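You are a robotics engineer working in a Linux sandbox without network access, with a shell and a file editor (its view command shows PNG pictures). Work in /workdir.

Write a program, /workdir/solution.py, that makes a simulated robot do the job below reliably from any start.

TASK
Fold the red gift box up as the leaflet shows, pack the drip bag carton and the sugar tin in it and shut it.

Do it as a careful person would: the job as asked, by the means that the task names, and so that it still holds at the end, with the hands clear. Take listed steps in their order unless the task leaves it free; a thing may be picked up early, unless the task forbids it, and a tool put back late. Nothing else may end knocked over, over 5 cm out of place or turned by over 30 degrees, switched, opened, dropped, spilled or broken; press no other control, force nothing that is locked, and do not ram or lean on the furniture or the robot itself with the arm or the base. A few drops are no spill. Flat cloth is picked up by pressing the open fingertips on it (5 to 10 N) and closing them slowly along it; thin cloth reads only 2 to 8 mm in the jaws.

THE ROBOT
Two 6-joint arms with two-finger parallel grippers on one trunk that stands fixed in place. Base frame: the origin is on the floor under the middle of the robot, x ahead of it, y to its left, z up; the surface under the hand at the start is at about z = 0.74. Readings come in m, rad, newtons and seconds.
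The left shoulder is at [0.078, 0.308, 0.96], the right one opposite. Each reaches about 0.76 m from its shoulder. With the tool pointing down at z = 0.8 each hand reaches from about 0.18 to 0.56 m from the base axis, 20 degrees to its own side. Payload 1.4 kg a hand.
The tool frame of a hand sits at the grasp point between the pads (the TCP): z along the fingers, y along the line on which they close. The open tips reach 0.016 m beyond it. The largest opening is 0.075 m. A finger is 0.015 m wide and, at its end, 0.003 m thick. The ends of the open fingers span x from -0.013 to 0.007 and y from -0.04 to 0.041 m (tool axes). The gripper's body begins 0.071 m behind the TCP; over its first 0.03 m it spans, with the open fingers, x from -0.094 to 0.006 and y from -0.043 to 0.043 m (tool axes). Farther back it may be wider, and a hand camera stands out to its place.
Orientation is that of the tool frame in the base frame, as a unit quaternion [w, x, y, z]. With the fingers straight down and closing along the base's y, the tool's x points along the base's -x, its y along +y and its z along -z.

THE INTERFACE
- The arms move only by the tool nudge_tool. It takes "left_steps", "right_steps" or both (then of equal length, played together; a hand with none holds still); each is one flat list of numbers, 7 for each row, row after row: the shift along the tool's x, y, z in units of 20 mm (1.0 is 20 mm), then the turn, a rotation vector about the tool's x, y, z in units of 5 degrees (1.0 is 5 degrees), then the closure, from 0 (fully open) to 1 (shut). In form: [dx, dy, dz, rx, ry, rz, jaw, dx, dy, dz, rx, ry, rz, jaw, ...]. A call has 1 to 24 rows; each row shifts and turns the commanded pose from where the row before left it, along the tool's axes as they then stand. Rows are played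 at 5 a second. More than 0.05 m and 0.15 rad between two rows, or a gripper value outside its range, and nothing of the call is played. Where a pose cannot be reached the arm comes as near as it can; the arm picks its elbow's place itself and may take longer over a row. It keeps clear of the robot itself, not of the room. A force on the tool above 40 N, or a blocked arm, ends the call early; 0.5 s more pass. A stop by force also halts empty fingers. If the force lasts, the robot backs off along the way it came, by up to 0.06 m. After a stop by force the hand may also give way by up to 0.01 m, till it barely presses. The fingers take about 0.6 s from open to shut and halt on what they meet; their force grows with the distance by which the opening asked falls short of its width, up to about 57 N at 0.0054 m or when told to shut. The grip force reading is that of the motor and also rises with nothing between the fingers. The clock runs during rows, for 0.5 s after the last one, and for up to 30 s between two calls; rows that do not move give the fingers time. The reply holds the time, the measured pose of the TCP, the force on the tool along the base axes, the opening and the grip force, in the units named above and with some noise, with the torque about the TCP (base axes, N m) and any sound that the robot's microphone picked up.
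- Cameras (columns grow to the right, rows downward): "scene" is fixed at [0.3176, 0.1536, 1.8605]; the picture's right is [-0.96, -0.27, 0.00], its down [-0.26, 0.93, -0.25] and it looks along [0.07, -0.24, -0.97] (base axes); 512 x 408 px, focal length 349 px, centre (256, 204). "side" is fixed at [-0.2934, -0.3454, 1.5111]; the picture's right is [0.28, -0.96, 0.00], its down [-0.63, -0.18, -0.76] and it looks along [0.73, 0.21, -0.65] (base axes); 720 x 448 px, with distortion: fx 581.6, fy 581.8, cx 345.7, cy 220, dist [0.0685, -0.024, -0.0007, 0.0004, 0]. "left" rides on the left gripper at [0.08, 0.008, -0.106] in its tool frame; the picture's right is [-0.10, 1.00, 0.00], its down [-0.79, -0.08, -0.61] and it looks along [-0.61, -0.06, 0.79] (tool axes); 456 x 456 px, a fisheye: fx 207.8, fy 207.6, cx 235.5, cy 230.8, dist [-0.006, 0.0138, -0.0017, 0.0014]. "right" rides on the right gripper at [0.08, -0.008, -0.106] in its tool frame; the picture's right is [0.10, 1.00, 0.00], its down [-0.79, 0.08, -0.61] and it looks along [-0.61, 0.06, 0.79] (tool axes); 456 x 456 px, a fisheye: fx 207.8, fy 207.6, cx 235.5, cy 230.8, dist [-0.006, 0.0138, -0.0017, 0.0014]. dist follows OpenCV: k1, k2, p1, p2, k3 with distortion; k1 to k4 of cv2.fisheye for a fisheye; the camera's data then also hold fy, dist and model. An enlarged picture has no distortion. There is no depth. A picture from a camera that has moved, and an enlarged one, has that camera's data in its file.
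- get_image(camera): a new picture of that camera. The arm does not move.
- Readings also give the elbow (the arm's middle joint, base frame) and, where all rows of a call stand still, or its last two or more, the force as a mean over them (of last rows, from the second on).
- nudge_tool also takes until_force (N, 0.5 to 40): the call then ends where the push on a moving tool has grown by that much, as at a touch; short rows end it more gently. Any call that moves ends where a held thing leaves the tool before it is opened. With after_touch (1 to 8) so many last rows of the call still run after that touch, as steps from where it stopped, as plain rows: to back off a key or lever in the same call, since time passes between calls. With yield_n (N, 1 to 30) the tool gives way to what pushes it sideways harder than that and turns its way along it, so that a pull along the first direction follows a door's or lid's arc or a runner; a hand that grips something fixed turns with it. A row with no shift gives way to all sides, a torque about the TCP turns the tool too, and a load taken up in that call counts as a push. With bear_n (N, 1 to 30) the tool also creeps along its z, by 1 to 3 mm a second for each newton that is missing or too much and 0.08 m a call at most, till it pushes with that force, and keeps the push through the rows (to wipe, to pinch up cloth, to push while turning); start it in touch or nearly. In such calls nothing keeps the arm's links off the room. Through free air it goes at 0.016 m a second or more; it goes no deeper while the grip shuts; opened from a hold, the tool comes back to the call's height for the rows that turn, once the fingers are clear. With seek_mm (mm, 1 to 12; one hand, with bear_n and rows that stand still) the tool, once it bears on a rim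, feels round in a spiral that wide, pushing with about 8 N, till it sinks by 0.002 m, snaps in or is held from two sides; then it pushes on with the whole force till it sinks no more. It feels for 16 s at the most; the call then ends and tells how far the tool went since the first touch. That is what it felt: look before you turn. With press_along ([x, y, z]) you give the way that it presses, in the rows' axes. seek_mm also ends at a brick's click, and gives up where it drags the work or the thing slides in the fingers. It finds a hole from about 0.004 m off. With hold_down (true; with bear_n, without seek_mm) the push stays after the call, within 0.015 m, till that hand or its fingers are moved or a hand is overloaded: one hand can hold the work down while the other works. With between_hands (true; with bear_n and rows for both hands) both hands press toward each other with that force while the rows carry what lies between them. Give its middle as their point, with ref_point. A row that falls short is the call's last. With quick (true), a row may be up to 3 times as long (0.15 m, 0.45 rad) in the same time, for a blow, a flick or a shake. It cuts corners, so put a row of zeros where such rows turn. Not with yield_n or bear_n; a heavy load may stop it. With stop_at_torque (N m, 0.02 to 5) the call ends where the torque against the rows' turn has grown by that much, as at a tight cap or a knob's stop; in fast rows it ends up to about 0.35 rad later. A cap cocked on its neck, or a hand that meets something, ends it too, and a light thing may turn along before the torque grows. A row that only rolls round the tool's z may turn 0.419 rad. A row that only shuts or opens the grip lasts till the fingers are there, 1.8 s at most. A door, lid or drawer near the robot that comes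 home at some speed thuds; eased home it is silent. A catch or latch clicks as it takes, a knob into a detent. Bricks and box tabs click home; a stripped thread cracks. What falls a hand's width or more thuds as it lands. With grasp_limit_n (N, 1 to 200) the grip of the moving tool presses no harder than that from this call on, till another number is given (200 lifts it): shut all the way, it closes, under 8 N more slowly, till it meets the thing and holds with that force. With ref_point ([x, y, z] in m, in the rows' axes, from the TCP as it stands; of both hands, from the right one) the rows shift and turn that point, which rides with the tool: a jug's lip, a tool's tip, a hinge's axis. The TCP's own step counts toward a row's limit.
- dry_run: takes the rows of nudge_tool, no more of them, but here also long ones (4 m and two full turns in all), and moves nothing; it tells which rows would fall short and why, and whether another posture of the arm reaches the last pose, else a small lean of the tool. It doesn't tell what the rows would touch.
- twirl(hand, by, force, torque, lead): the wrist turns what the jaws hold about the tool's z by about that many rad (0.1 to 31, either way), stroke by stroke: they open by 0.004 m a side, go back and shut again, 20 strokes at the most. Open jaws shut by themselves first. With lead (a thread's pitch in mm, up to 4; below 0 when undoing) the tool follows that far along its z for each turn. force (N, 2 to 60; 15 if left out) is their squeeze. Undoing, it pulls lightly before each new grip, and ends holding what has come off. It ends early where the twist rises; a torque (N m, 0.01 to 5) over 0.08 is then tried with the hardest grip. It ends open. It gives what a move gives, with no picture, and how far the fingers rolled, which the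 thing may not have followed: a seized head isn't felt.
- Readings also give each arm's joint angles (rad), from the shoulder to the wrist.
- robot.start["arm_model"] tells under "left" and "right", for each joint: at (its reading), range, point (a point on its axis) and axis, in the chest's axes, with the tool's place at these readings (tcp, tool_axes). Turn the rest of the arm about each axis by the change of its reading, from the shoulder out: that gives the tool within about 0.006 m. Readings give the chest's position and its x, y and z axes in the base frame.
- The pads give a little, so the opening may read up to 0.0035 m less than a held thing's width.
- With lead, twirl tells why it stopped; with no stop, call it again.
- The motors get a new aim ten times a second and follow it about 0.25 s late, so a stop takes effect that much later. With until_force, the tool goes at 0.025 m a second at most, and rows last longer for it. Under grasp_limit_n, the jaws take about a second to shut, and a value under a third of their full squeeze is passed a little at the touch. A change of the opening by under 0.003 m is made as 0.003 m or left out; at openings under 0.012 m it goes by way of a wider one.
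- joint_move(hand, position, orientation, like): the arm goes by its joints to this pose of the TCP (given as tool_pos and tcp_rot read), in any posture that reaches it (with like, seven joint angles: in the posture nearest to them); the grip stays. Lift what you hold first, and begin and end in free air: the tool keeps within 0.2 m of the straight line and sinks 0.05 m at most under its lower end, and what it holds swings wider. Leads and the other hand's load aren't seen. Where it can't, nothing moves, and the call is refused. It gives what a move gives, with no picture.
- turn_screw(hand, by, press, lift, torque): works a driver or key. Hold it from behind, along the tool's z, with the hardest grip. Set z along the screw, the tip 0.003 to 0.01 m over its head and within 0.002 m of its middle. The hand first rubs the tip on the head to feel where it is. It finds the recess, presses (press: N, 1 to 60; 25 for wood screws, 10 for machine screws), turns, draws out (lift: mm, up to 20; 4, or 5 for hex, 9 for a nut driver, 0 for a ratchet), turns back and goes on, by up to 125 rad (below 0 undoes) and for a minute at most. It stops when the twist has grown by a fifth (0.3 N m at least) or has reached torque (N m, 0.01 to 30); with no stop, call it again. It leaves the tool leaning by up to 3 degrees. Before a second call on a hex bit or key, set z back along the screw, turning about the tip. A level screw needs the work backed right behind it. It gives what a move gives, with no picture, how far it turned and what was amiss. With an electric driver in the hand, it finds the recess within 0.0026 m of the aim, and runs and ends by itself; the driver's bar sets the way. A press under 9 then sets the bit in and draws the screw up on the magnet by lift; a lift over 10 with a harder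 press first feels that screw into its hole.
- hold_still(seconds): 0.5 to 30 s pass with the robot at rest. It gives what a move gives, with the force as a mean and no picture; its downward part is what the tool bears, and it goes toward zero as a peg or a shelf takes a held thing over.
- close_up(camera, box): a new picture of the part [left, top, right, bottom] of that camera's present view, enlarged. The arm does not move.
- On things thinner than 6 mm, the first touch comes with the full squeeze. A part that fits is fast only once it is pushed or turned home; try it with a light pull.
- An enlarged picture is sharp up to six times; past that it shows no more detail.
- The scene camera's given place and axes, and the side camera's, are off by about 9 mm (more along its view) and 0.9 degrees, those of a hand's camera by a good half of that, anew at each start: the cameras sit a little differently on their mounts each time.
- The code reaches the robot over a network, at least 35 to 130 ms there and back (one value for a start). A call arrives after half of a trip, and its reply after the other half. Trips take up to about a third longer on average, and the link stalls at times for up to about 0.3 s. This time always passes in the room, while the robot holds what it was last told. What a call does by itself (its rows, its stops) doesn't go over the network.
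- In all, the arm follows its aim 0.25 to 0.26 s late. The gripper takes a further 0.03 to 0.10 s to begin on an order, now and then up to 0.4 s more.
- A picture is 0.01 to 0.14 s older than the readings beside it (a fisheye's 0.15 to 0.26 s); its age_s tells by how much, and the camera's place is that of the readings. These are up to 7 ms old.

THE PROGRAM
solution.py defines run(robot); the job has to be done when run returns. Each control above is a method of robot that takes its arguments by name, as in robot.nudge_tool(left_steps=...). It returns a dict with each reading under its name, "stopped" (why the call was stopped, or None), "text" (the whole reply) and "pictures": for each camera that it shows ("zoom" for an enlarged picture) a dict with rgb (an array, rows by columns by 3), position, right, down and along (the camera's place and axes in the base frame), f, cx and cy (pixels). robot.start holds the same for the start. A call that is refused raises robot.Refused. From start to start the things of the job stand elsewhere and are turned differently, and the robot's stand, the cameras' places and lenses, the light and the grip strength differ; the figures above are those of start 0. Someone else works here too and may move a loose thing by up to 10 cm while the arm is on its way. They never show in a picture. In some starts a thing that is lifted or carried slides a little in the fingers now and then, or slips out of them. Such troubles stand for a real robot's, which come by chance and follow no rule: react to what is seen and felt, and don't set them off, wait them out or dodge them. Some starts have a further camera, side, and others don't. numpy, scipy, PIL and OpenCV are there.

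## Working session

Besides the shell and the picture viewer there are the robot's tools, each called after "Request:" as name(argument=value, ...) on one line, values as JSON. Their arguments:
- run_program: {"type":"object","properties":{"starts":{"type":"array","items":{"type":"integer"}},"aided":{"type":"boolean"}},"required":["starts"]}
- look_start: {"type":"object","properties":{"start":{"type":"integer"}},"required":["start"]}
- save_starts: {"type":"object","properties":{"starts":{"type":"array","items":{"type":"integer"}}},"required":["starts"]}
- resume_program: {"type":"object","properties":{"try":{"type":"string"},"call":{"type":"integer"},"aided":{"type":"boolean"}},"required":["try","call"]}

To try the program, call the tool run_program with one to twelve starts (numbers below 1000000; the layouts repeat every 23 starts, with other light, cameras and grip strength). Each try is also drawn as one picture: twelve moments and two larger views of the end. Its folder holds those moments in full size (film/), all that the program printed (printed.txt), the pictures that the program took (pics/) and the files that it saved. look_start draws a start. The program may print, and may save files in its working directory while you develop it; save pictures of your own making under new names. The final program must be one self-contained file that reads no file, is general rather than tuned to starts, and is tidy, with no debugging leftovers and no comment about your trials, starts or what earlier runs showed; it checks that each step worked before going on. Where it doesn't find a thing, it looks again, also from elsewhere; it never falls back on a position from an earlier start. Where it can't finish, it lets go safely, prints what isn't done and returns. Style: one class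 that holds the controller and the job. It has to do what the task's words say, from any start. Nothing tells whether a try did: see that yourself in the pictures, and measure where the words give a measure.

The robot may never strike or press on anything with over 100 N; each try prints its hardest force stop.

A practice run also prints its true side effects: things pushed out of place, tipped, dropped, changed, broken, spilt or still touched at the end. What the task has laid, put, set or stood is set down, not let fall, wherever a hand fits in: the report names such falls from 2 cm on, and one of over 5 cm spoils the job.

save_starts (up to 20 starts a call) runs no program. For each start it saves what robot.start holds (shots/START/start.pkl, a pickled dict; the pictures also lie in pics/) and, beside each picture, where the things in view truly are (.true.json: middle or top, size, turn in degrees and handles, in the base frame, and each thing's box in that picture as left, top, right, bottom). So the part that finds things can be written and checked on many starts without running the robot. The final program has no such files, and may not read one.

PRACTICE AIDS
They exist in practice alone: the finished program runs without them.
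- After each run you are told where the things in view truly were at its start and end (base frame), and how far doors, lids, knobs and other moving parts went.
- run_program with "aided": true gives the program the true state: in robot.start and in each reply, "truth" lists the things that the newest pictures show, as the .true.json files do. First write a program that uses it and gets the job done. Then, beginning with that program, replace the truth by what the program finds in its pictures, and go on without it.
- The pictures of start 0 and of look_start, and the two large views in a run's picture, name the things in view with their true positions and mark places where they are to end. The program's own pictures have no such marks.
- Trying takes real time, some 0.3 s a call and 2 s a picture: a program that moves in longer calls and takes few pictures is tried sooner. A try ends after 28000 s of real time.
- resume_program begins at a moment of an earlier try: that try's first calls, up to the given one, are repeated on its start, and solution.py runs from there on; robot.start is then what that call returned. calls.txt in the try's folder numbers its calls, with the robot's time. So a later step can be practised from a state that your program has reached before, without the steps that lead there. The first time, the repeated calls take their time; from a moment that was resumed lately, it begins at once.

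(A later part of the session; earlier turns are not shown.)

```bash
cd /workdir && cat src/e_move.py src/f_look.py
```

```text
# Where the hands look at the flat blank from: x, y and z from its middle, and the hand's turn as tool() takes it.
FIRST_STATIONS = [(0, 100, 160, 150, 140, 12), (50, -20, 110, 200, 140, 30), (-20, 0, 90, 90, 190, 25),
                  (-30, 90, 80, 200, 60, 35)]
SECOND_STATIONS = [(60, 120, 110, 110, 80, 30), (0, -40, 70, 180, 100, 50), (-40, 130, 60, 220, 140, 10),
                   (-30, -20, 110, 130, 120, 5), (10, 80, 70, 180, 180, 30)]
# How a wall is nudged in (1) or out (-1): how far from its crease and its middle, and the hand's turn.
NUDGES = {('back', 1): (37, 80, -95, 8, 63), ('back', -1): (50, 45, -120, -70, 35),
          ('front', 1): (48, 65, 10, -45, 27), ('front', -1): (50, 45, -150, 30, 25)}
# How the tuck flap is led in: angles of the lid and the flap, the hand's tilt and opening, and its push along Y and Z.
TUCKING = [(36, 84, 30, 41, (1, -1.5)), (37, 96, 32, 40, (2, -2.5)), (40, 106, 34, 38, (2.5, -3)),
           (45, 113, 36, 35, (3, -3.5)), (51, 117, 38, 34, (3, -4)), (57, 118, 38, 34, (3, -4)),
           (63, 117, 38, 34, (3, -4)), (68, 114, 38, 34, (2.5, -4)), (70, 108, 38, 36, (1.5, -4))]
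HOVERS = [(270, 450, 1000), (380, 330, 950), (300, 180, 985)]


class Trouble(Exception):
    """The job cannot go on."""


class Setback(Exception):
    """A step has failed and may be tried again."""


def between(start, end, least=1):
    """Aims (place, turn, opening) that lead from one to another in steps that a row can take."""
    shift, turn = end[0] - start[0], rotvec(start[1].T @ end[1])
    count = max(least, int(max(norm(shift) / 48, norm(turn) / .145)) + 1)
    return [(start[0] + share * shift, start[1] @ rot(share * turn), end[2])
            for share in np.arange(1, count + 1) / count]


def level(tracks):
    """Makes the hands' lists of aims equally long."""
    length = max(len(aims) for _, aims in tracks)
    return [(arm, aims + aims[-1:] * (length - len(aims))) for arm, aims in tracks]


def way(p=None, R=None, opening=None, force=NONE, step=30., rest=0):
    """A waypoint of the fingertips: the force they are to exert there, the mm a row, and rows of rest after it."""
    return SimpleNamespace(p=p, R=R, opening=opening, force=np.asarray(force, float), step=step, rest=rest)


class GiftPacker:
    def __init__(self, robot):
        self.robot = robot
        self.reading, self.clicked = robot.start, False
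        self.left, self.right = self.arms = [self.make_arm('left', 1), self.make_arm('right', -1)]
        self.scene = make_view(robot.start['pictures']['scene'])
        self.scene_errors = np.zeros(6)
        self.box = dict(dict.fromkeys(PANELS, 0.), z=741.5)
        self.sessions, self.places, self.latched = [], {}, set()
        self.nudge_aims, self.nudged = {(wall, face): 87 - 2 * face for wall, face in NUDGES}, {}
        self.home = self.sideways = self.table = self.bare_table = self.fore = self.hind = self.seen = None

    def make_arm(self, name, sign):
        start = self.robot.start
        model, chest = start['arm_model'][name], np.array(start['chest position'])
        turn = from_axes(*model['tool_axes'])
        low, high = np.array(model['range'])[JOINTS].T
        arm = SimpleNamespace(
            name=name, sign=sign, zero=np.array(model['at'])[JOINTS], low=low, high=high, turn=turn,
            points=(np.array(model['point'])[JOINTS] + chest) * 1000, axes=unit(np.array(model['axis'])[JOINTS]),
            tip=(np.array(model['tcp']) + chest) * 1000 + turn @ TIP, errors=np.zeros(len(ERROR_SPREAD)),
            opening=WIDE, sightings=[])
        self.adopt_reading(arm)
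        tcp, R = self.read_pose(arm)
        view = make_view(start['pictures'][name])
        arm.camera, arm.view = (R.T @ (view.p - tcp) - TIP, R.T @ view.R), view
        return arm

    # ------------------------------------------------------------ moving

    def other(self, arm):
        return self.right if arm is self.left else self.left

    def hear(self, reply):
        self.clicked |= 'click' in str(reply.get('heard'))
        return reply

    def joints(self, arm):
        return np.array(self.reading[f'{arm.name}_joint angles'])[JOINTS]

    def gap(self, arm):
        return self.reading[f'{arm.name}_opening'] * 1000

    def read_pose(self, arm):
        R = Rotation.from_quat(np.roll(self.reading[f'{arm.name}_tcp_rot'], -1)).as_matrix()
        return np.array(self.reading[f'{arm.name}_tool_pos']) * 1000, R

    def command_reading(self, arm):
        """Commands the pose that is read, so that the pose from which the next rows count is known."""
        try:
            self.hear(self.robot.joint_move(hand=arm.name, position=list(self.reading[f'{arm.name}_tool_pos']),
                                            orientation=list(self.reading[f'{arm.name}_tcp_rot']),
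                                            like=list(self.reading[f'{arm.name}_joint angles'])))
        except self.robot.Refused as refusal:
            print(f'{arm.name} hand: {refusal}')
        arm.sent = (*self.read_pose(arm), arm.opening)
        return arm.sent

    def adopt_reading(self, arm):
        arm.aim = self.command_reading(arm)
        arm.order, arm.lag, arm.force = self.joints(arm), np.zeros(6), NONE
        arm.q = arm.order + arm.errors[:6]
        arm.p, arm.R = true_pose(arm, arm.order, arm.errors)

    def push(self, arm):
        """The force that the fingertips exert, from how far the soft joints are held off their orders."""
        q = self.joints(arm)
        A = levers(arm, q) / (STIFFNESS * FRICTION)[:, None]
        return np.linalg.lstsq(A, (arm.order - arm.lag - q) / FRICTION, rcond=None)[0]

    def links(self, arm, force=NONE):
        q = self.joints(arm)
        return q + slack(arm, q, arm.lag, force)

    def felt(self, arm):
        """Where the fingertips truly are."""
        return true_pose(arm, self.links(arm, self.push(arm)), arm.errors)[0]

    def plan(self, arm, point):
        """The aims for one waypoint. Turns are made joint by joint, so that the wrist stays within its range."""
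        p0, R0, q0, force0, opening0 = arm.p, arm.R, arm.q, arm.force, arm.opening
        p1 = p0 if point.p is None else np.asarray(point.p, float)
        R1 = R0 if point.R is None else point.R
        opening1 = opening0 if point.opening is None else point.opening
        turn = rotvec(R1 @ R0.T)
        far = norm(turn) > .8
        q1 = solve(arm, p1, R1)[0] if far else q0
        sweep = abs(q1 - q0).sum() if far else norm(turn)
        count = int(max(norm(p1 - p0) / point.step, sweep / min(.12, point.step / 100),
                        norm(point.force - force0) * 3 / point.step)) + 1
        aims = []
        for share in np.arange(1, count + 1) / count:
            if far and share < 1:
                R = true_pose(arm, q0 + share * (q1 - q0) - arm.errors[:6], arm.errors)[1]
            else:
                R = rot(turn * share) @ R0
            arm.p, arm.R, arm.force = p0 + share * (p1 - p0), R, force0 + share * (point.force - force0)
            arm.opening = opening0 + share * (opening1 - opening0)
            aims += self.order(arm)
        return aims + aims[-1:] * point.rest

    def order(self, arm):
        """Aims for the arm's new target, which is set off by what its force and the joints' friction will take."""
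        q = solve(arm, arm.p, arm.R, arm.q)[0]
        arm.lag, arm.q = np.clip(arm.lag + 2 * (q - arm.q), -FRICTION, FRICTION), q
        motors = q - arm.errors[:6] - slack(arm, q, arm.lag, arm.force)
        arm.order = np.clip(motors + arm.lag + levers(arm, q) @ arm.force / STIFFNESS, arm.low, arm.high)
        tip, R = chain(arm, arm.order)[:2]
        before, arm.aim = arm.aim, (tip - R @ TIP, R, arm.opening)
        return between(before, arm.aim)

    def rows(self, arm, aims):
        rows = []
        for aim in aims:
            (p0, R0, _), (p1, R1, opening), arm.sent = arm.sent, aim, aim
            rows += [*(p1 - p0) @ R0 / 20, *np.degrees(rotvec(R0.T @ R1)) / 5, np.clip(1 - opening / WIDE, 0, 1)]
        return [float(value) for value in rows]

    def play(self, tracks, **options):
        """Plays the aims of one hand or both.

        A call that ends early resets the commands of both arms. After a mere slip or a row that fell a little
        short, the hands go on from where they are.
        """
        tracks, breaks = level(tracks), 0
        while tracks[0][1]:
            steps = {f'{arm.name}_steps': self.rows(arm, aims[:24]) for arm, aims in tracks}
            self.reading = self.hear(self.robot.nudge_tool(**steps, **options))
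            short = re.search(r'out of reach.*', self.reading['text'])
            why = self.reading['stopped'] or (short and short[0])
            if not why:
                tracks = [(arm, aims[24:]) for arm, aims in tracks]
                continue
            breaks += 1
            if breaks > 4 or not re.search('left the tool|out of reach', why):
                for arm in self.arms:
                    self.adopt_reading(arm)
                raise Setback(why)
            row = re.search(r'row (\d+)', why)
            rest = {arm.name: aims[int(row[1]) + 1 if row else 1:] for arm, aims in tracks}
            ahead = [rest.get(arm.name) or [arm.aim] for arm in self.arms]
            tracks = level([(arm, between(self.command_reading(arm), aims[0], 4) + aims[1:])
                            for arm, aims in zip(self.arms, ahead)])

    def move(self, arm, *points, **options):
        self.play([(arm, [aim for point in points for aim in self.plan(arm, point)])], **options)

    def move_both(self, *pairs):
        """Moves the hands in step through pairs of waypoints, the left hand's first."""
        tracks = [(arm, []) for arm in self.arms]
        for pair in pairs:
            tracks = level([(arm, aims + self.plan(arm, point)) for (arm, aims), point in zip(tracks, pair)])
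        self.play(tracks)

    def trace(self, arm, *points):
        """Takes a hand through waypoints one by one, each set off by what it fell short of those before."""
        off = NONE
        for point in points:
            self.move(arm, way(point.p + off, point.R, point.opening, point.force, point.step))
            off = np.clip(off + .7 * (point.p - self.felt(arm)), -12, 12)

    def settle(self, arm):
        self.trace(arm, *[way(arm.p, step=3)] * 3)

    def wait(self, seconds):
        self.reading = self.hear(self.robot.hold_still(seconds=float(seconds)))

    def rise(self, arm, height):
        """Waypoints that draw a hand back along its fingers, then up to this height over the table."""
        top = self.box['z'] + height
        back = arm.p - arm.R[:, 2] * np.clip(top - arm.p[2], 0, 85)
        return [way(step=15), way(back, step=20), way([*back[:2], max(top, back[2])])]

    def over(self, arm, p, R, opening, height):
        """Waypoints to above a place, crossing at this height over the table."""
        return self.rise(arm, height) + [way([*p[:2], max(p[2], self.box['z'] + height)], R, opening, step=40)]

    def reach(self, arm, p, R, opening=0, height=85):
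        """Waypoints that bring the fingertips to a place, at last along the fingers."""
        before = p - 80 * R[:, 2]
        return self.over(arm, before, R, opening, height) + [way(before), way(p, step=15)]

    def park(self, *arms):
        """Takes hands to beside the work, from where their cameras overlook it."""
        for arm in arms:
            place = np.array([340, 395 * arm.sign, 965.])
            if norm(arm.p - place) > 1:
                self.move(arm, *self.over(arm, place, tool(170 * arm.sign, 124 * arm.sign, 41), WIDE, 120))

    def hover(self, x, y, z):
        for arm in self.arms:
            self.move(arm, *self.over(arm, np.array([x, y * arm.sign, z], float), tool(180), WIDE, 200))

    def at(self, x, y, z=0., box=None):
        """A point of the box frame in the base frame."""
        box = box or self.box
        return rz(box['yaw']) @ [x, y, z] + [box['x'], box['y'], box['z']]

    def along(self, x, y, z=0.):
        return rz(self.box['yaw']) @ [x, y, z]

    def in_box_frame(self, p):
        return (p - self.at(0, 0)) @ rz(self.box['yaw'])

    def hand(self, camera, toward=0., lean=0.):
        """A turn of the hand, by azimuths in the box frame."""
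        return rz(self.box['yaw']) @ tool(camera, toward, lean)

    # ------------------------------------------------------------ looking

    def enlarged(self, camera, view, pixel, half):
        height, width = view.image.shape[:2]
        half = min(half, height / 2 - 1)
        u, v = np.clip(pixel, half, [width - half, height - half])
        frame = [int(u - half), int(v - half), int(u + half), int(v + half)]
        return make_view(self.robot.close_up(camera=camera, box=frame)['pictures']['zoom'])

    def view_from(self, arm, p=None, radius=0):
        """A picture of a hand's camera or, with no arm, of the scene camera: all of it, or enlarged around a point."""
        if arm:
            camera, lens, given = arm.name, arm.view, self.read_pose(arm)[1] @ arm.camera[1]
            place, turn = camera_pose(arm, self.links(arm, arm.force), arm.errors)
        else:
            camera, lens, given = 'scene', self.scene, self.scene.R
            place, turn = lens.p + self.scene_errors[:3], rot(self.scene_errors[3:]) @ given
        if p is None:
            view = make_view(self.robot.get_image(camera=camera)['pictures'][camera])
        else:
            pixel = through_lens(lens, (p - place) @ turn)
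            view = self.enlarged(camera, lens, pixel, radius * lens.focus[0] / norm(p - place))
        view.p, view.R = place, turn @ given.T @ view.R
        view.spread = camera_spread(1, .3) if arm else camera_spread(.5, .02)
        return view

    def find_blank(self):
        for _ in range(3):
            score, x, y, yaw = search_blank(self.view_from(None), self.box['z'])
            if score > .5:
                self.box.update(x=x, y=y, yaw=yaw)
                view = self.view_from(None, self.at(0, 70), 260)
                self.box = fit_box(self.box, dict(x=20, y=20, yaw=10), [view])[0]
                self.seen = dict(self.box)
                return view
            self.hover(*HOVERS[0])
        raise Trouble('the flat box was not found')

    def look(self):
        """Finds anew where the box is and how far its creases are folded, whether or not the last step has worked."""
        def fit(guess, loose):
            free = [name for name, panel in list(PANELS.items())[1:]
                    if not (is_shut(guess) if carries('lid', panel.parent) else name.split()[0] in self.latched)]
            return fit_folded(guess, views, [name for name in free if name in loose], free)

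        def views_around(box):
            points = rims(frames(box))[0]
            middle = (points.min(0) + points.max(0)) / 2
            radius = max(norm(points - middle).max(), 150) + 25
            return [self.view_from(arm, middle, radius) for arm in (None, *self.arms)]

        self.wait(.5)
        loose = [name for name in PANELS if self.box[name] != self.seen[name]]
        guesses = [{**self.box, **{name: self.box[name] + share * (self.seen[name] - self.box[name]) for name in loose}}
                   for share in (0, .5, 1)]
        if is_shut(self.box):
            guesses.append({**self.box, **AJAR})
        for _ in range(3):
            views = views_around(guesses[0])
            _, box = max((fit(guess, loose) for guess in guesses), key=lambda result: result[0])
            odd = mismatch(box, views[0])
            if odd < 5:
                break
            overview = self.view_from(None, self.at(0, 0), 450)
            guesses, loose = [scan_pose(guess, overview, 90) for guess in (box, self.box, self.seen)], PANELS
        if odd > 60 and edge_support(views[0], frames(box)).mean() < .55:
            raise Trouble('the box was not found')
        self.box, self.seen = box, dict(box)

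    def calibrate(self, stations):
        """Learns how the arms and cameras are off, by looking at the flat blank from several stations."""
        for _ in range(3):
            view = self.find_blank()
            view.spread = camera_spread(15, 1.5)
            session = SimpleNamespace(box=dict(self.box), sights=[], shift=np.zeros(3))
            session.sights.append((None, view, fit_box(self.box, {}, [view], (5, 3, 2))[1]))
            self.sessions.append(session)
            middle = np.clip(self.at(0, 60), [390, -50, 0], [440, 50, 1000])
            for arm in self.arms:
                for x, y, z, camera, toward, lean in stations:
                    R = tool(camera * arm.sign, toward * arm.sign, lean)
                    self.move(arm, way(middle + [x, y * arm.sign, z], R, WIDE, step=40))
                    self.sight_blank(arm, session)
                self.park(arm)
                self.sight_blank(arm, session)
            before = dict(self.box)
            self.find_blank()
            if sum(norm(self.at(0, y) - self.at(0, y, box=before)) for y in (0, 200)) < 6:
                return
            self.sessions.pop()
        raise Trouble('the flat box does not lie still')

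    def sight_blank(self, arm, session):
        self.wait(.5)
        view = self.view_from(arm)
        view.links = self.links(arm)
        if len(arm.sightings) < 3:
            zoom = self.enlarged(arm.name, arm.view, through_lens(arm.view, -arm.camera[0] @ arm.camera[1]),
                                 .45 * arm.view.focus[0])
            ends = find_finger_ends(zoom, arm.camera, self.gap(arm))
            if ends is not None:
                arm.sightings.append((zoom, self.gap(arm), ends))
        turn = rz(session.box['yaw'] - self.box['yaw'])
        view.p, view.R = self.at(0, 0, box=session.box) + turn @ (view.p - self.at(0, 0)), turn @ view.R
        view.spread = camera_spread(15, 4)
        doubt = fit_box(session.box, {}, [view], (35, 28, 20, 14, 9, 5, 3, 2))[1]
        if view.support > 70:
            session.sights.append((arm, view, doubt + np.diag(camera_spread(.4, .1) ** 2)))
            self.adjust()

    def adjust(self):
        """Finds the errors of both arms and of the scene camera, and the table's height, that explain all sights."""
        size = len(ERROR_SPREAD)
        spread = np.r_[ERROR_SPREAD, ERROR_SPREAD, camera_spread(12, .9), 15, [50] * 3 * len(self.sessions)]
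        whiten = {id(view): np.linalg.inv(np.linalg.cholesky(doubt))
                  for session in self.sessions for _, view, doubt in session.sights}

        def unpack(scaled):
            left, right, scene, height, shifts = np.split(scaled * spread, [size, 2 * size, 2 * size + 6, 2 * size + 7])
            return {'left': left, 'right': right}, scene, 741.5 + height[0], shifts.reshape(-1, 3)

        def misfit(scaled):
            errors, scene, z, shifts = unpack(scaled)
            groups = []
            for session, (x, y, yaw) in zip(self.sessions, shifts):
                origin, back = self.at(0, 0, box=session.box), rz(-yaw)
                for arm, view, _ in session.sights:
                    p, R = (camera_pose(arm, view.links, errors[arm.name]) if arm else
                            (self.scene.p + scene[:3], rot(scene[3:]) @ self.scene.R))
                    p = origin + back @ (p - [origin[0] + x, origin[1] + y, z])
                    groups.append(whiten[id(view)] @ np.r_[p - view.p, rotvec(back @ R @ view.R.T)])
            for arm in self.arms:
                p, R = arm.camera[0] + errors[arm.name][14:], rot(errors[arm.name][11:14]) @ arm.camera[1]
                groups += [(through_lens(zoom, (finger_ends(gap) - p) @ R) - ends).ravel()
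                           for zoom, gap, ends in arm.sightings]
            return np.concatenate([group / (1 + group @ group / 16) ** .3 for group in groups] + [scaled])

        guess = np.r_[self.left.errors, self.right.errors, self.scene_errors, self.box['z'] - 741.5,
                      np.concatenate([session.shift for session in self.sessions])]
        errors, self.scene_errors, z, shifts = unpack(least_squares(misfit, guess / spread, ftol=1e-3, max_nfev=25).x)
        self.left.errors, self.right.errors = errors['left'], errors['right']
        for session, shift in zip(self.sessions, shifts):
            session.shift = shift
        self.box.update({key: session.box[key] + change for key, change in zip(('x', 'y', 'yaw'), shift)}, z=z)
```

```bash
cd /workdir && cat src/g_drag.py src/j_pack.py src/l_job.py
```

```text
    # ------------------------------------------------------------ bringing the blank within reach

    def on_the_way(self, goal, share):
        """The blank's pose that far along toward a goal, turning about the middle of its outline."""
        yaw = self.box['yaw'] + share * wrap(goal['yaw'] - self.box['yaw'])
        x, y, _ = (1 - share) * self.at(0, 60) + share * self.at(0, 60, box=goal) - rz(yaw) @ [0, 60, 0]
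        return dict(self.box, x=x, y=y, yaw=yaw)

    def on_table(self, p):
        """How far inside the table's edges these points lie."""
        return pick(self.table, (np.array(p, ndmin=3)[..., :2] - table_grid(0)[0, 0, :2]) / 4)

    def drag_turn(self, arm, p):
        toward = azimuth(arm.points[0] - p)
        return tool(toward + 30 * arm.sign, toward - 25 * arm.sign, np.interp(p[0], [300, 420], [3, 27]))

    def choose_spots(self, poses):
        """Two spots of the blank that the hands can follow farthest through these poses, and how far.

        Fingertips slip ahead a little, so there has to be card in front of them.
        """
        spots = np.array([(x, y, HALF) for x in (-195, -165, -130, -65, 0, 65, 130, 165, 195) for y in (-30, 0, 30)]
                         + [(x, y, HALF) for x in (-55, 0, 55) for y in (-90, -65, 85, 140, 190, 220, 250)]
                         + [(x, y, HALF) for x in (-110, 110) for y in (-80, 80, 180)])
        tracks = np.array([[self.at(*spot, pose) for pose in poses] for spot in spots])
        headings = unit(tracks[:, 1] - tracks[:, 0]) @ rz(self.box['yaw'])
        on_card = cv2.dilate((CHART >= 0).astype(np.float32), np.ones((5, 5)))
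        card_ahead = pick(on_card, (spots[:, None] + np.arange(90)[:, None] * headings[:, None])[..., :2] + 300)
        ground = np.minimum(np.minimum(tracks[..., 0] - 305, self.on_table(tracks) - 25),
                            card_ahead.cumprod(1).sum(1, keepdims=True) - 40)
        room = [np.minimum(560 - norm((tracks - arm.points[0])[..., :2]), ground) for arm in self.arms]
        apart = tracks[:, None] - tracks[None]
        margin = np.minimum(np.minimum(room[0][:, None], room[1][None]),
                            np.minimum(apart[..., 1] - 110, (norm(apart) - 260) / 2))
        score = np.clip(np.minimum.accumulate(margin, -1), -1, 60)
        score = (100 * (score >= 0) + score / len(poses)).sum(-1)
        i, j = np.unravel_index(score.argmax(), score.shape)
        return spots[[i, j]], (np.minimum.accumulate(margin[i, j]) >= 0).sum()

    def lies_at(self, goal, shift, turn):
        return norm(self.at(0, 0) - self.at(0, 0, box=goal)) < shift and abs(wrap(goal['yaw'] - self.box['yaw'])) < turn

    def drag_blank(self, attempt):
        """Slides the flat blank under the fingertips of both hands toward where it lies sideways."""
        poses = [self.on_the_way(self.sideways, share) for share in np.linspace(0, 1, 17)]
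        spots, count = self.choose_spots(poses)
        tracks = np.array([[self.at(*spot, pose) for pose in poses[:max(count, 2)]] for spot in spots])
        for arm, track in zip(self.arms, tracks):
            self.move(arm, *self.over(arm, track[0], self.drag_turn(arm, track[0]), 0, 90), way(track[0] + 15 * UP))
        pairs = [[way(track[0], step=6) for track in tracks], [way(force=-12 * UP, step=6)] * 2]
        for i in range(1, tracks.shape[1]):
            pairs.append([way(p, self.drag_turn(arm, p), force=5 * unit(p - last) - 12 * UP, step=20)
                          for arm, last, p in zip(self.arms, tracks[:, i - 1], tracks[:, i])])
        self.move_both(*pairs)
        self.move_both([way(self.felt(arm), force=-4 * UP, step=6) for arm in self.arms])
        self.move_both([way(arm.p + 40 * UP, step=10) for arm in self.arms])

    # ------------------------------------------------------------ the carton and the tin

    def spot(self, thing, arm, p):
        """Looks closely for a thing around a point. Tells whether it is there."""
        for _ in range(3):
            view = self.view_from(arm, p, 85 if arm else 120)
            score, found, yaw = search_thing(view, thing, grid_around(p, 120, 2), 3)
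            if score > .62 and norm(found - p) < 45:
                self.places[thing.name] = found, yaw
                return True
            if score < .4 or norm(found - p) < 45:
                break
            p = found
        return False

    def find_thing(self, thing):
        """Finds a thing on the table, from above or else through the hands' cameras, moving them if need be."""
        for place in HOVERS:
            self.hover(*place)
            self.wait(.5)
            for arm in (None, *self.arms):
                score, p, _ = search_thing(self.view_from(arm), thing, table_grid(self.box['z'] + THING_HEIGHT), 9,
                                           self.table > 8)
                if score > .45 and self.spot(thing, arm, p):
                    return
        raise Trouble(f'the {thing.name} was not found')

    def nearest_arm(self, thing):
        return self.left if self.places[thing.name][0][1] > 0 else self.right

    def margin(self, arm, p, R):
        """How many degrees the joints keep from their limits at a pose; below zero if it is out of reach."""
        q, miss = solve(arm, p, R)
        q = q - arm.errors[:6]
        room = min((p + R @ point)[0] - radius for point, radius in HAND_BULK) - MOUNT_FRONT
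        return min(np.degrees(np.minimum(q - arm.low, arm.high - q).min()) - 2 - miss, room / 2)

    def choose_grip(self, arm, places, leans):
        """For each place and turn of a thing, the turn of a hand that holds it across; and the joints' margin."""
        def best_turn(p, yaw, lean):
            turns = [tool(camera, camera, lean) for camera in (yaw, yaw + 180)]
            margins = [min(self.margin(arm, p + height * UP, R) for height in (0, 70)) for R in turns]
            return turns[np.argmax(margins)], max(margins)

        options = [list(zip(*[best_turn(*place, lean) for place in places])) for lean in leans]
        scores = [min(15, *margins) - abs(lean) / 5 for (_, margins), lean in zip(options, leans)]
        turns, margins = options[np.argmax(scores)]
        return turns, min(margins)

    def take(self, arm, thing, goal, leans):
        """Lifts a thing just off the table. Gives the turn of the hand that will lay it as the goal asks."""
        def grip():
            p, yaw = self.places[thing.name]
            p = np.array([*p[:2], self.box['z'] + 5])
            turns, margin = self.choose_grip(arm, [(p, yaw), goal], leans)
            if margin < -4:
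                raise Setback(f'the {thing.name} is out of reach')
            return p, *turns

        p, first, _ = grip()
        self.move(arm, *self.over(arm, p, first, WIDE, 70), way(rest=3))
        if not self.spot(thing, arm, self.places[thing.name][0]):
            raise Setback(f'the {thing.name} is no longer there')
        p, first, last = grip()
        self.move(arm, way(p + 70 * UP, first))
        for height, step in ((25, 30), (0, 6)):
            self.move(arm, way(p + height * UP, step=step, rest=1))
            there = self.spot(thing, arm, p + 13 * UP)
            if not there or (abs((self.places[thing.name][0] - p)[:2] @ first[:2, :2]) > [15, 8]).any():
                raise Setback(f'the {thing.name} has moved')
        if self.felt(arm)[2] > p[2] + 8:
            raise Setback(f'a finger has landed on the {thing.name}')
        self.settle(arm)
        self.move(arm, way(opening=62), way(opening=0, rest=8), grasp_limit_n=thing.squeeze)
        self.carry(arm, thing, way(arm.p + 14 * UP, step=6))
        return last

    def carry(self, arm, thing, *points):
        for point in points:
            self.move(arm, point)
            if not 48 < self.gap(arm) < 60:
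                raise Setback(f'the {thing.name} is not in the fingers')

    def set_down(self, arm, thing, p):
        self.carry(arm, thing, way(p + 12 * UP, step=12))
        self.move(arm, way(p, force=-2 * UP, step=4), way(rest=2), way(opening=64, rest=4))
        self.move(arm, way(step=10), way(arm.p + 85 * UP, step=12), grasp_limit_n=200)
        self.places[thing.name] = p + 13 * UP, azimuth(arm.R[:, 0])

    def work_area(self):
        """A mask on the table's grid of where the card or the hands are yet to sweep low over the table."""
        x, y = self.home['x'], self.hind.sign * 290
        areas = [laid(oblong(400, 560), x, 0, 0), laid(oblong(500, 400), x, 0, 0), laid(oblong(130, 180), x, y, 0)]
        for share in np.linspace(0, 1, 12) if self.box['back'] < 45 else ():
            pose = self.on_the_way(self.sideways, share)
            areas += [laid(1.1 * panel.outline, pose['x'], pose['y'], pose['yaw']) for panel in PANELS.values()]
        return stamp(table_grid(0), *areas)

    def is_handy(self, thing):
        """Whether a thing is out of the way, and can be taken so that it will lie lengthwise in the box."""
        p, yaw = self.places[thing.name]
        places = [(p - 13 * UP, yaw), (self.at(0, 0, 8, self.home), self.home['yaw'])]
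        covered = stamp(table_grid(0), laid(oblong(*THING_OUTLINE), *p[:2], yaw))
        in_the_way = not self.latched and (covered * self.work_area()).sum() > covered.sum() / 25
        return not in_the_way and self.choose_grip(self.nearest_arm(thing), places, PACKING_LEANS)[1] > 0

    def put_aside(self, attempt, thing):
        arm, (p, yaw), grid = self.nearest_arm(thing), self.places[thing.name], table_grid(self.box['z'] + 5)
        free = np.maximum(self.bare_table, stamp(grid, laid(oblong(130, 85), *p[:2], yaw))) > self.work_area()
        room = 4 * cv2.distanceTransform(free.astype(np.uint8), cv2.DIST_L2, 5)
        distance = norm((grid - arm.points[0])[..., :2])
        strain = np.maximum(abs(distance - 400) - 70, 350 - grid[..., 0]).clip(0)
        cost = 30 * (75 - room).clip(0) + strain ** 2 / 8 + norm(grid - p)
        goal = grid.reshape(-1, 3)[cost.argmin()]
        yaw = azimuth(goal - arm.points[0]) + np.clip(wrap(yaw - azimuth(goal - arm.points[0]), 180), -45, 45)
        self.carry(arm, thing, way(goal + 14 * UP, self.take(arm, thing, (goal, yaw), range(-20, 61, 5)), step=15))
        self.set_down(arm, thing, goal)

    def put_in(self, attempt, thing, level):
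        arm, goal = self.nearest_arm(thing), self.at(0, 2, HALF + 6.5 + level)
        last = self.take(arm, thing, (goal, self.box['yaw']), PACKING_LEANS)
        self.carry(arm, thing, way(self.beside(arm, 260, 15, 19), last, step=20),
                   way(self.beside(arm, 170, -5, 84), step=15), way(self.at(0, 0, 84), step=15))
        self.set_down(arm, thing, goal)

    def is_packed(self, thing):
        p, yaw = self.places[thing.name]
        corners = laid(oblong(*THING_OUTLINE), *self.in_box_frame(p)[:2], yaw - self.box['yaw'])
        return (abs(corners) < [90, 60]).all()

    # ------------------------------------------------------------ the job

    def let_go(self):
        """Ends all pushing and gripping, and takes the hands away."""
        for _ in range(3):
            try:
                for arm in self.arms:
                    self.move(arm, way(opening=min(self.gap(arm) + 12, WIDE), rest=3), grasp_limit_n=200)
                self.park(*self.arms)
                break
            except Setback as setback:
                print(f'letting go: {setback}')
        for arm in self.arms:
            self.adopt_reading(arm)

    def achieve(self, goal, reached, step, *args, check=None, attempts=4):
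        """Takes a step and looks at what came of it, till its goal is reached."""
        for attempt in range(attempts):
            if reached():
                return
            try:
                step(attempt, *args)
                self.park(*sorted(self.arms, key=lambda arm: norm(arm.force)))
            except Setback as setback:
                print(f'{goal}: {setback}')
                if "robot's body" in str(setback):
                    self.home['x'] = max(self.home['x'], min(self.box['x'] + 14, 440))
                self.let_go()
            (check or self.look)()
        if not reached():
            raise Trouble(f'{goal} failed {attempts} times')

    def choose_home(self, width, least):
        """Picks the place where the box is worked on: near the robot, but with the table under this much of it."""
        x = np.arange(least, 451.)
        inside = self.on_table([[(ahead, y) for ahead in x] for y in (-width / 2, width / 2)]).min(0)
        self.home = dict(x=x[np.minimum(inside, 56).argmax()], y=0, z=self.box['z'], yaw=-90)

    def prepare(self):
        self.hover(*HOVERS[0])
        self.calibrate(FIRST_STATIONS)
        self.hover(*HOVERS[0])
        self.bare_table, whole = find_table(self.view_from(None), self.box['z'])
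        self.table = 4 * cv2.distanceTransform(whole, cv2.DIST_L2, 5)
        self.choose_home(460, 400)
        self.hind, self.fore = self.arms if cos(self.box['yaw']) > 0 else self.arms[::-1]
        side = self.hind.sign
        self.sideways = dict(self.home, x=max(self.home['x'], 420), y=-50 * side, yaw=90 - 90 * side)
        for thing in (CARTON, TIN):
            self.make_handy(thing)
        self.achieve('sliding the flat box within reach', lambda: self.lies_at(self.sideways, 15, 6), self.drag_blank,
                     check=self.find_blank, attempts=9)
        self.calibrate(SECOND_STATIONS)

    def check_thing(self, thing):
        if not self.spot(thing, None, self.places[thing.name][0]):
            self.find_thing(thing)

    def make_handy(self, thing):
        self.find_thing(thing)
        self.achieve(f'putting the {thing.name} aside', lambda: self.is_handy(thing), self.put_aside, thing,
                     check=lambda: self.check_thing(thing), attempts=6)

    def is_home(self):
        return self.lies_at(self.home, 22, 8) and self.box['x'] > self.home['x'] - 10

    def bring_home(self):
        self.achieve('turning the box', self.is_home, self.turn_box)

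    def realign(self):
        self.look()
        self.bring_home()

    def fold_walls(self):
        self.achieve('slanting the lid', lambda: self.height('tuck') > 16, self.slant_lid)
        self.achieve('raising the front wall', lambda: self.box['front'] > 52, self.raise_front)
        self.achieve('creasing the front wall', lambda: self.box['front'] > 86, self.push_front_over)
        self.achieve('slanting the lid', lambda: self.height('tuck') > 10, self.slant_lid)
        self.achieve('raising the back wall', lambda: self.box['back'] > 35, self.draw_back_up)
        self.achieve('creasing the back wall', lambda: self.box['back'] > 86, self.push_back_over)

    def fold_sides(self):
        walls = ('front', 'back')
        self.bring_home()
        for arm in self.arms:
            self.achieve(f'folding the {arm.name} ears', lambda: all(self.ear_is_in(arm, wall) for wall in walls),
                         self.fold_ears, arm, check=self.realign)
        self.achieve('setting the walls upright', lambda: all(map(self.is_plumb, walls)), self.set_walls,
                     check=self.realign, attempts=7)
        for arm in (self.right, self.left):
            self.bring_home()
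            self.achieve(f'slanting the {arm.name} side', lambda: self.height(f'{arm.name} inner') > 9,
                         self.slant_side, arm, check=self.realign, attempts=6)
            self.achieve(f'folding the {arm.name} side', lambda: arm.name in self.latched, self.fold_side, arm,
                         attempts=6)

    def pack(self):
        self.choose_home(100, 405)
        self.bring_home()
        for thing, level in ((CARTON, 0), (TIN, THING_HEIGHT)):
            self.make_handy(thing)
            self.achieve(f'packing the {thing.name}', lambda: self.is_packed(thing), self.put_in, thing, level,
                         check=lambda: (self.realign(), self.check_thing(thing)), attempts=6)

    def shut(self):
        for arm in self.arms:
            self.achieve(f'folding the {arm.name} wing', lambda: self.box[f'{arm.name} wing'] > 88, self.fold_wing, arm,
                         check=self.realign, attempts=6)
        self.achieve('folding the tuck flap', lambda: self.box['tuck'] > 42, self.fold_tuck)
        self.achieve('shutting the lid', lambda: is_shut(self.box), self.shut_lid)

    def work(self):
        stages = [('the walls are not up', self.prepare), ('the walls are not up', self.fold_walls),
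                  ('the sides are not folded', self.fold_sides), ('the things are not packed', self.pack),
                  ('the lid is not shut', self.shut)]
        for done, (_, stage) in enumerate(stages):
            try:
                stage()
            except (Trouble, Setback, self.robot.Refused) as why:
                print(f'Not finished ({why}):', ', '.join(dict(stages[done:])))
                self.let_go()
                return
        print('The box is folded, packed and shut.')


def run(robot):
    GiftPacker(robot).work()
```

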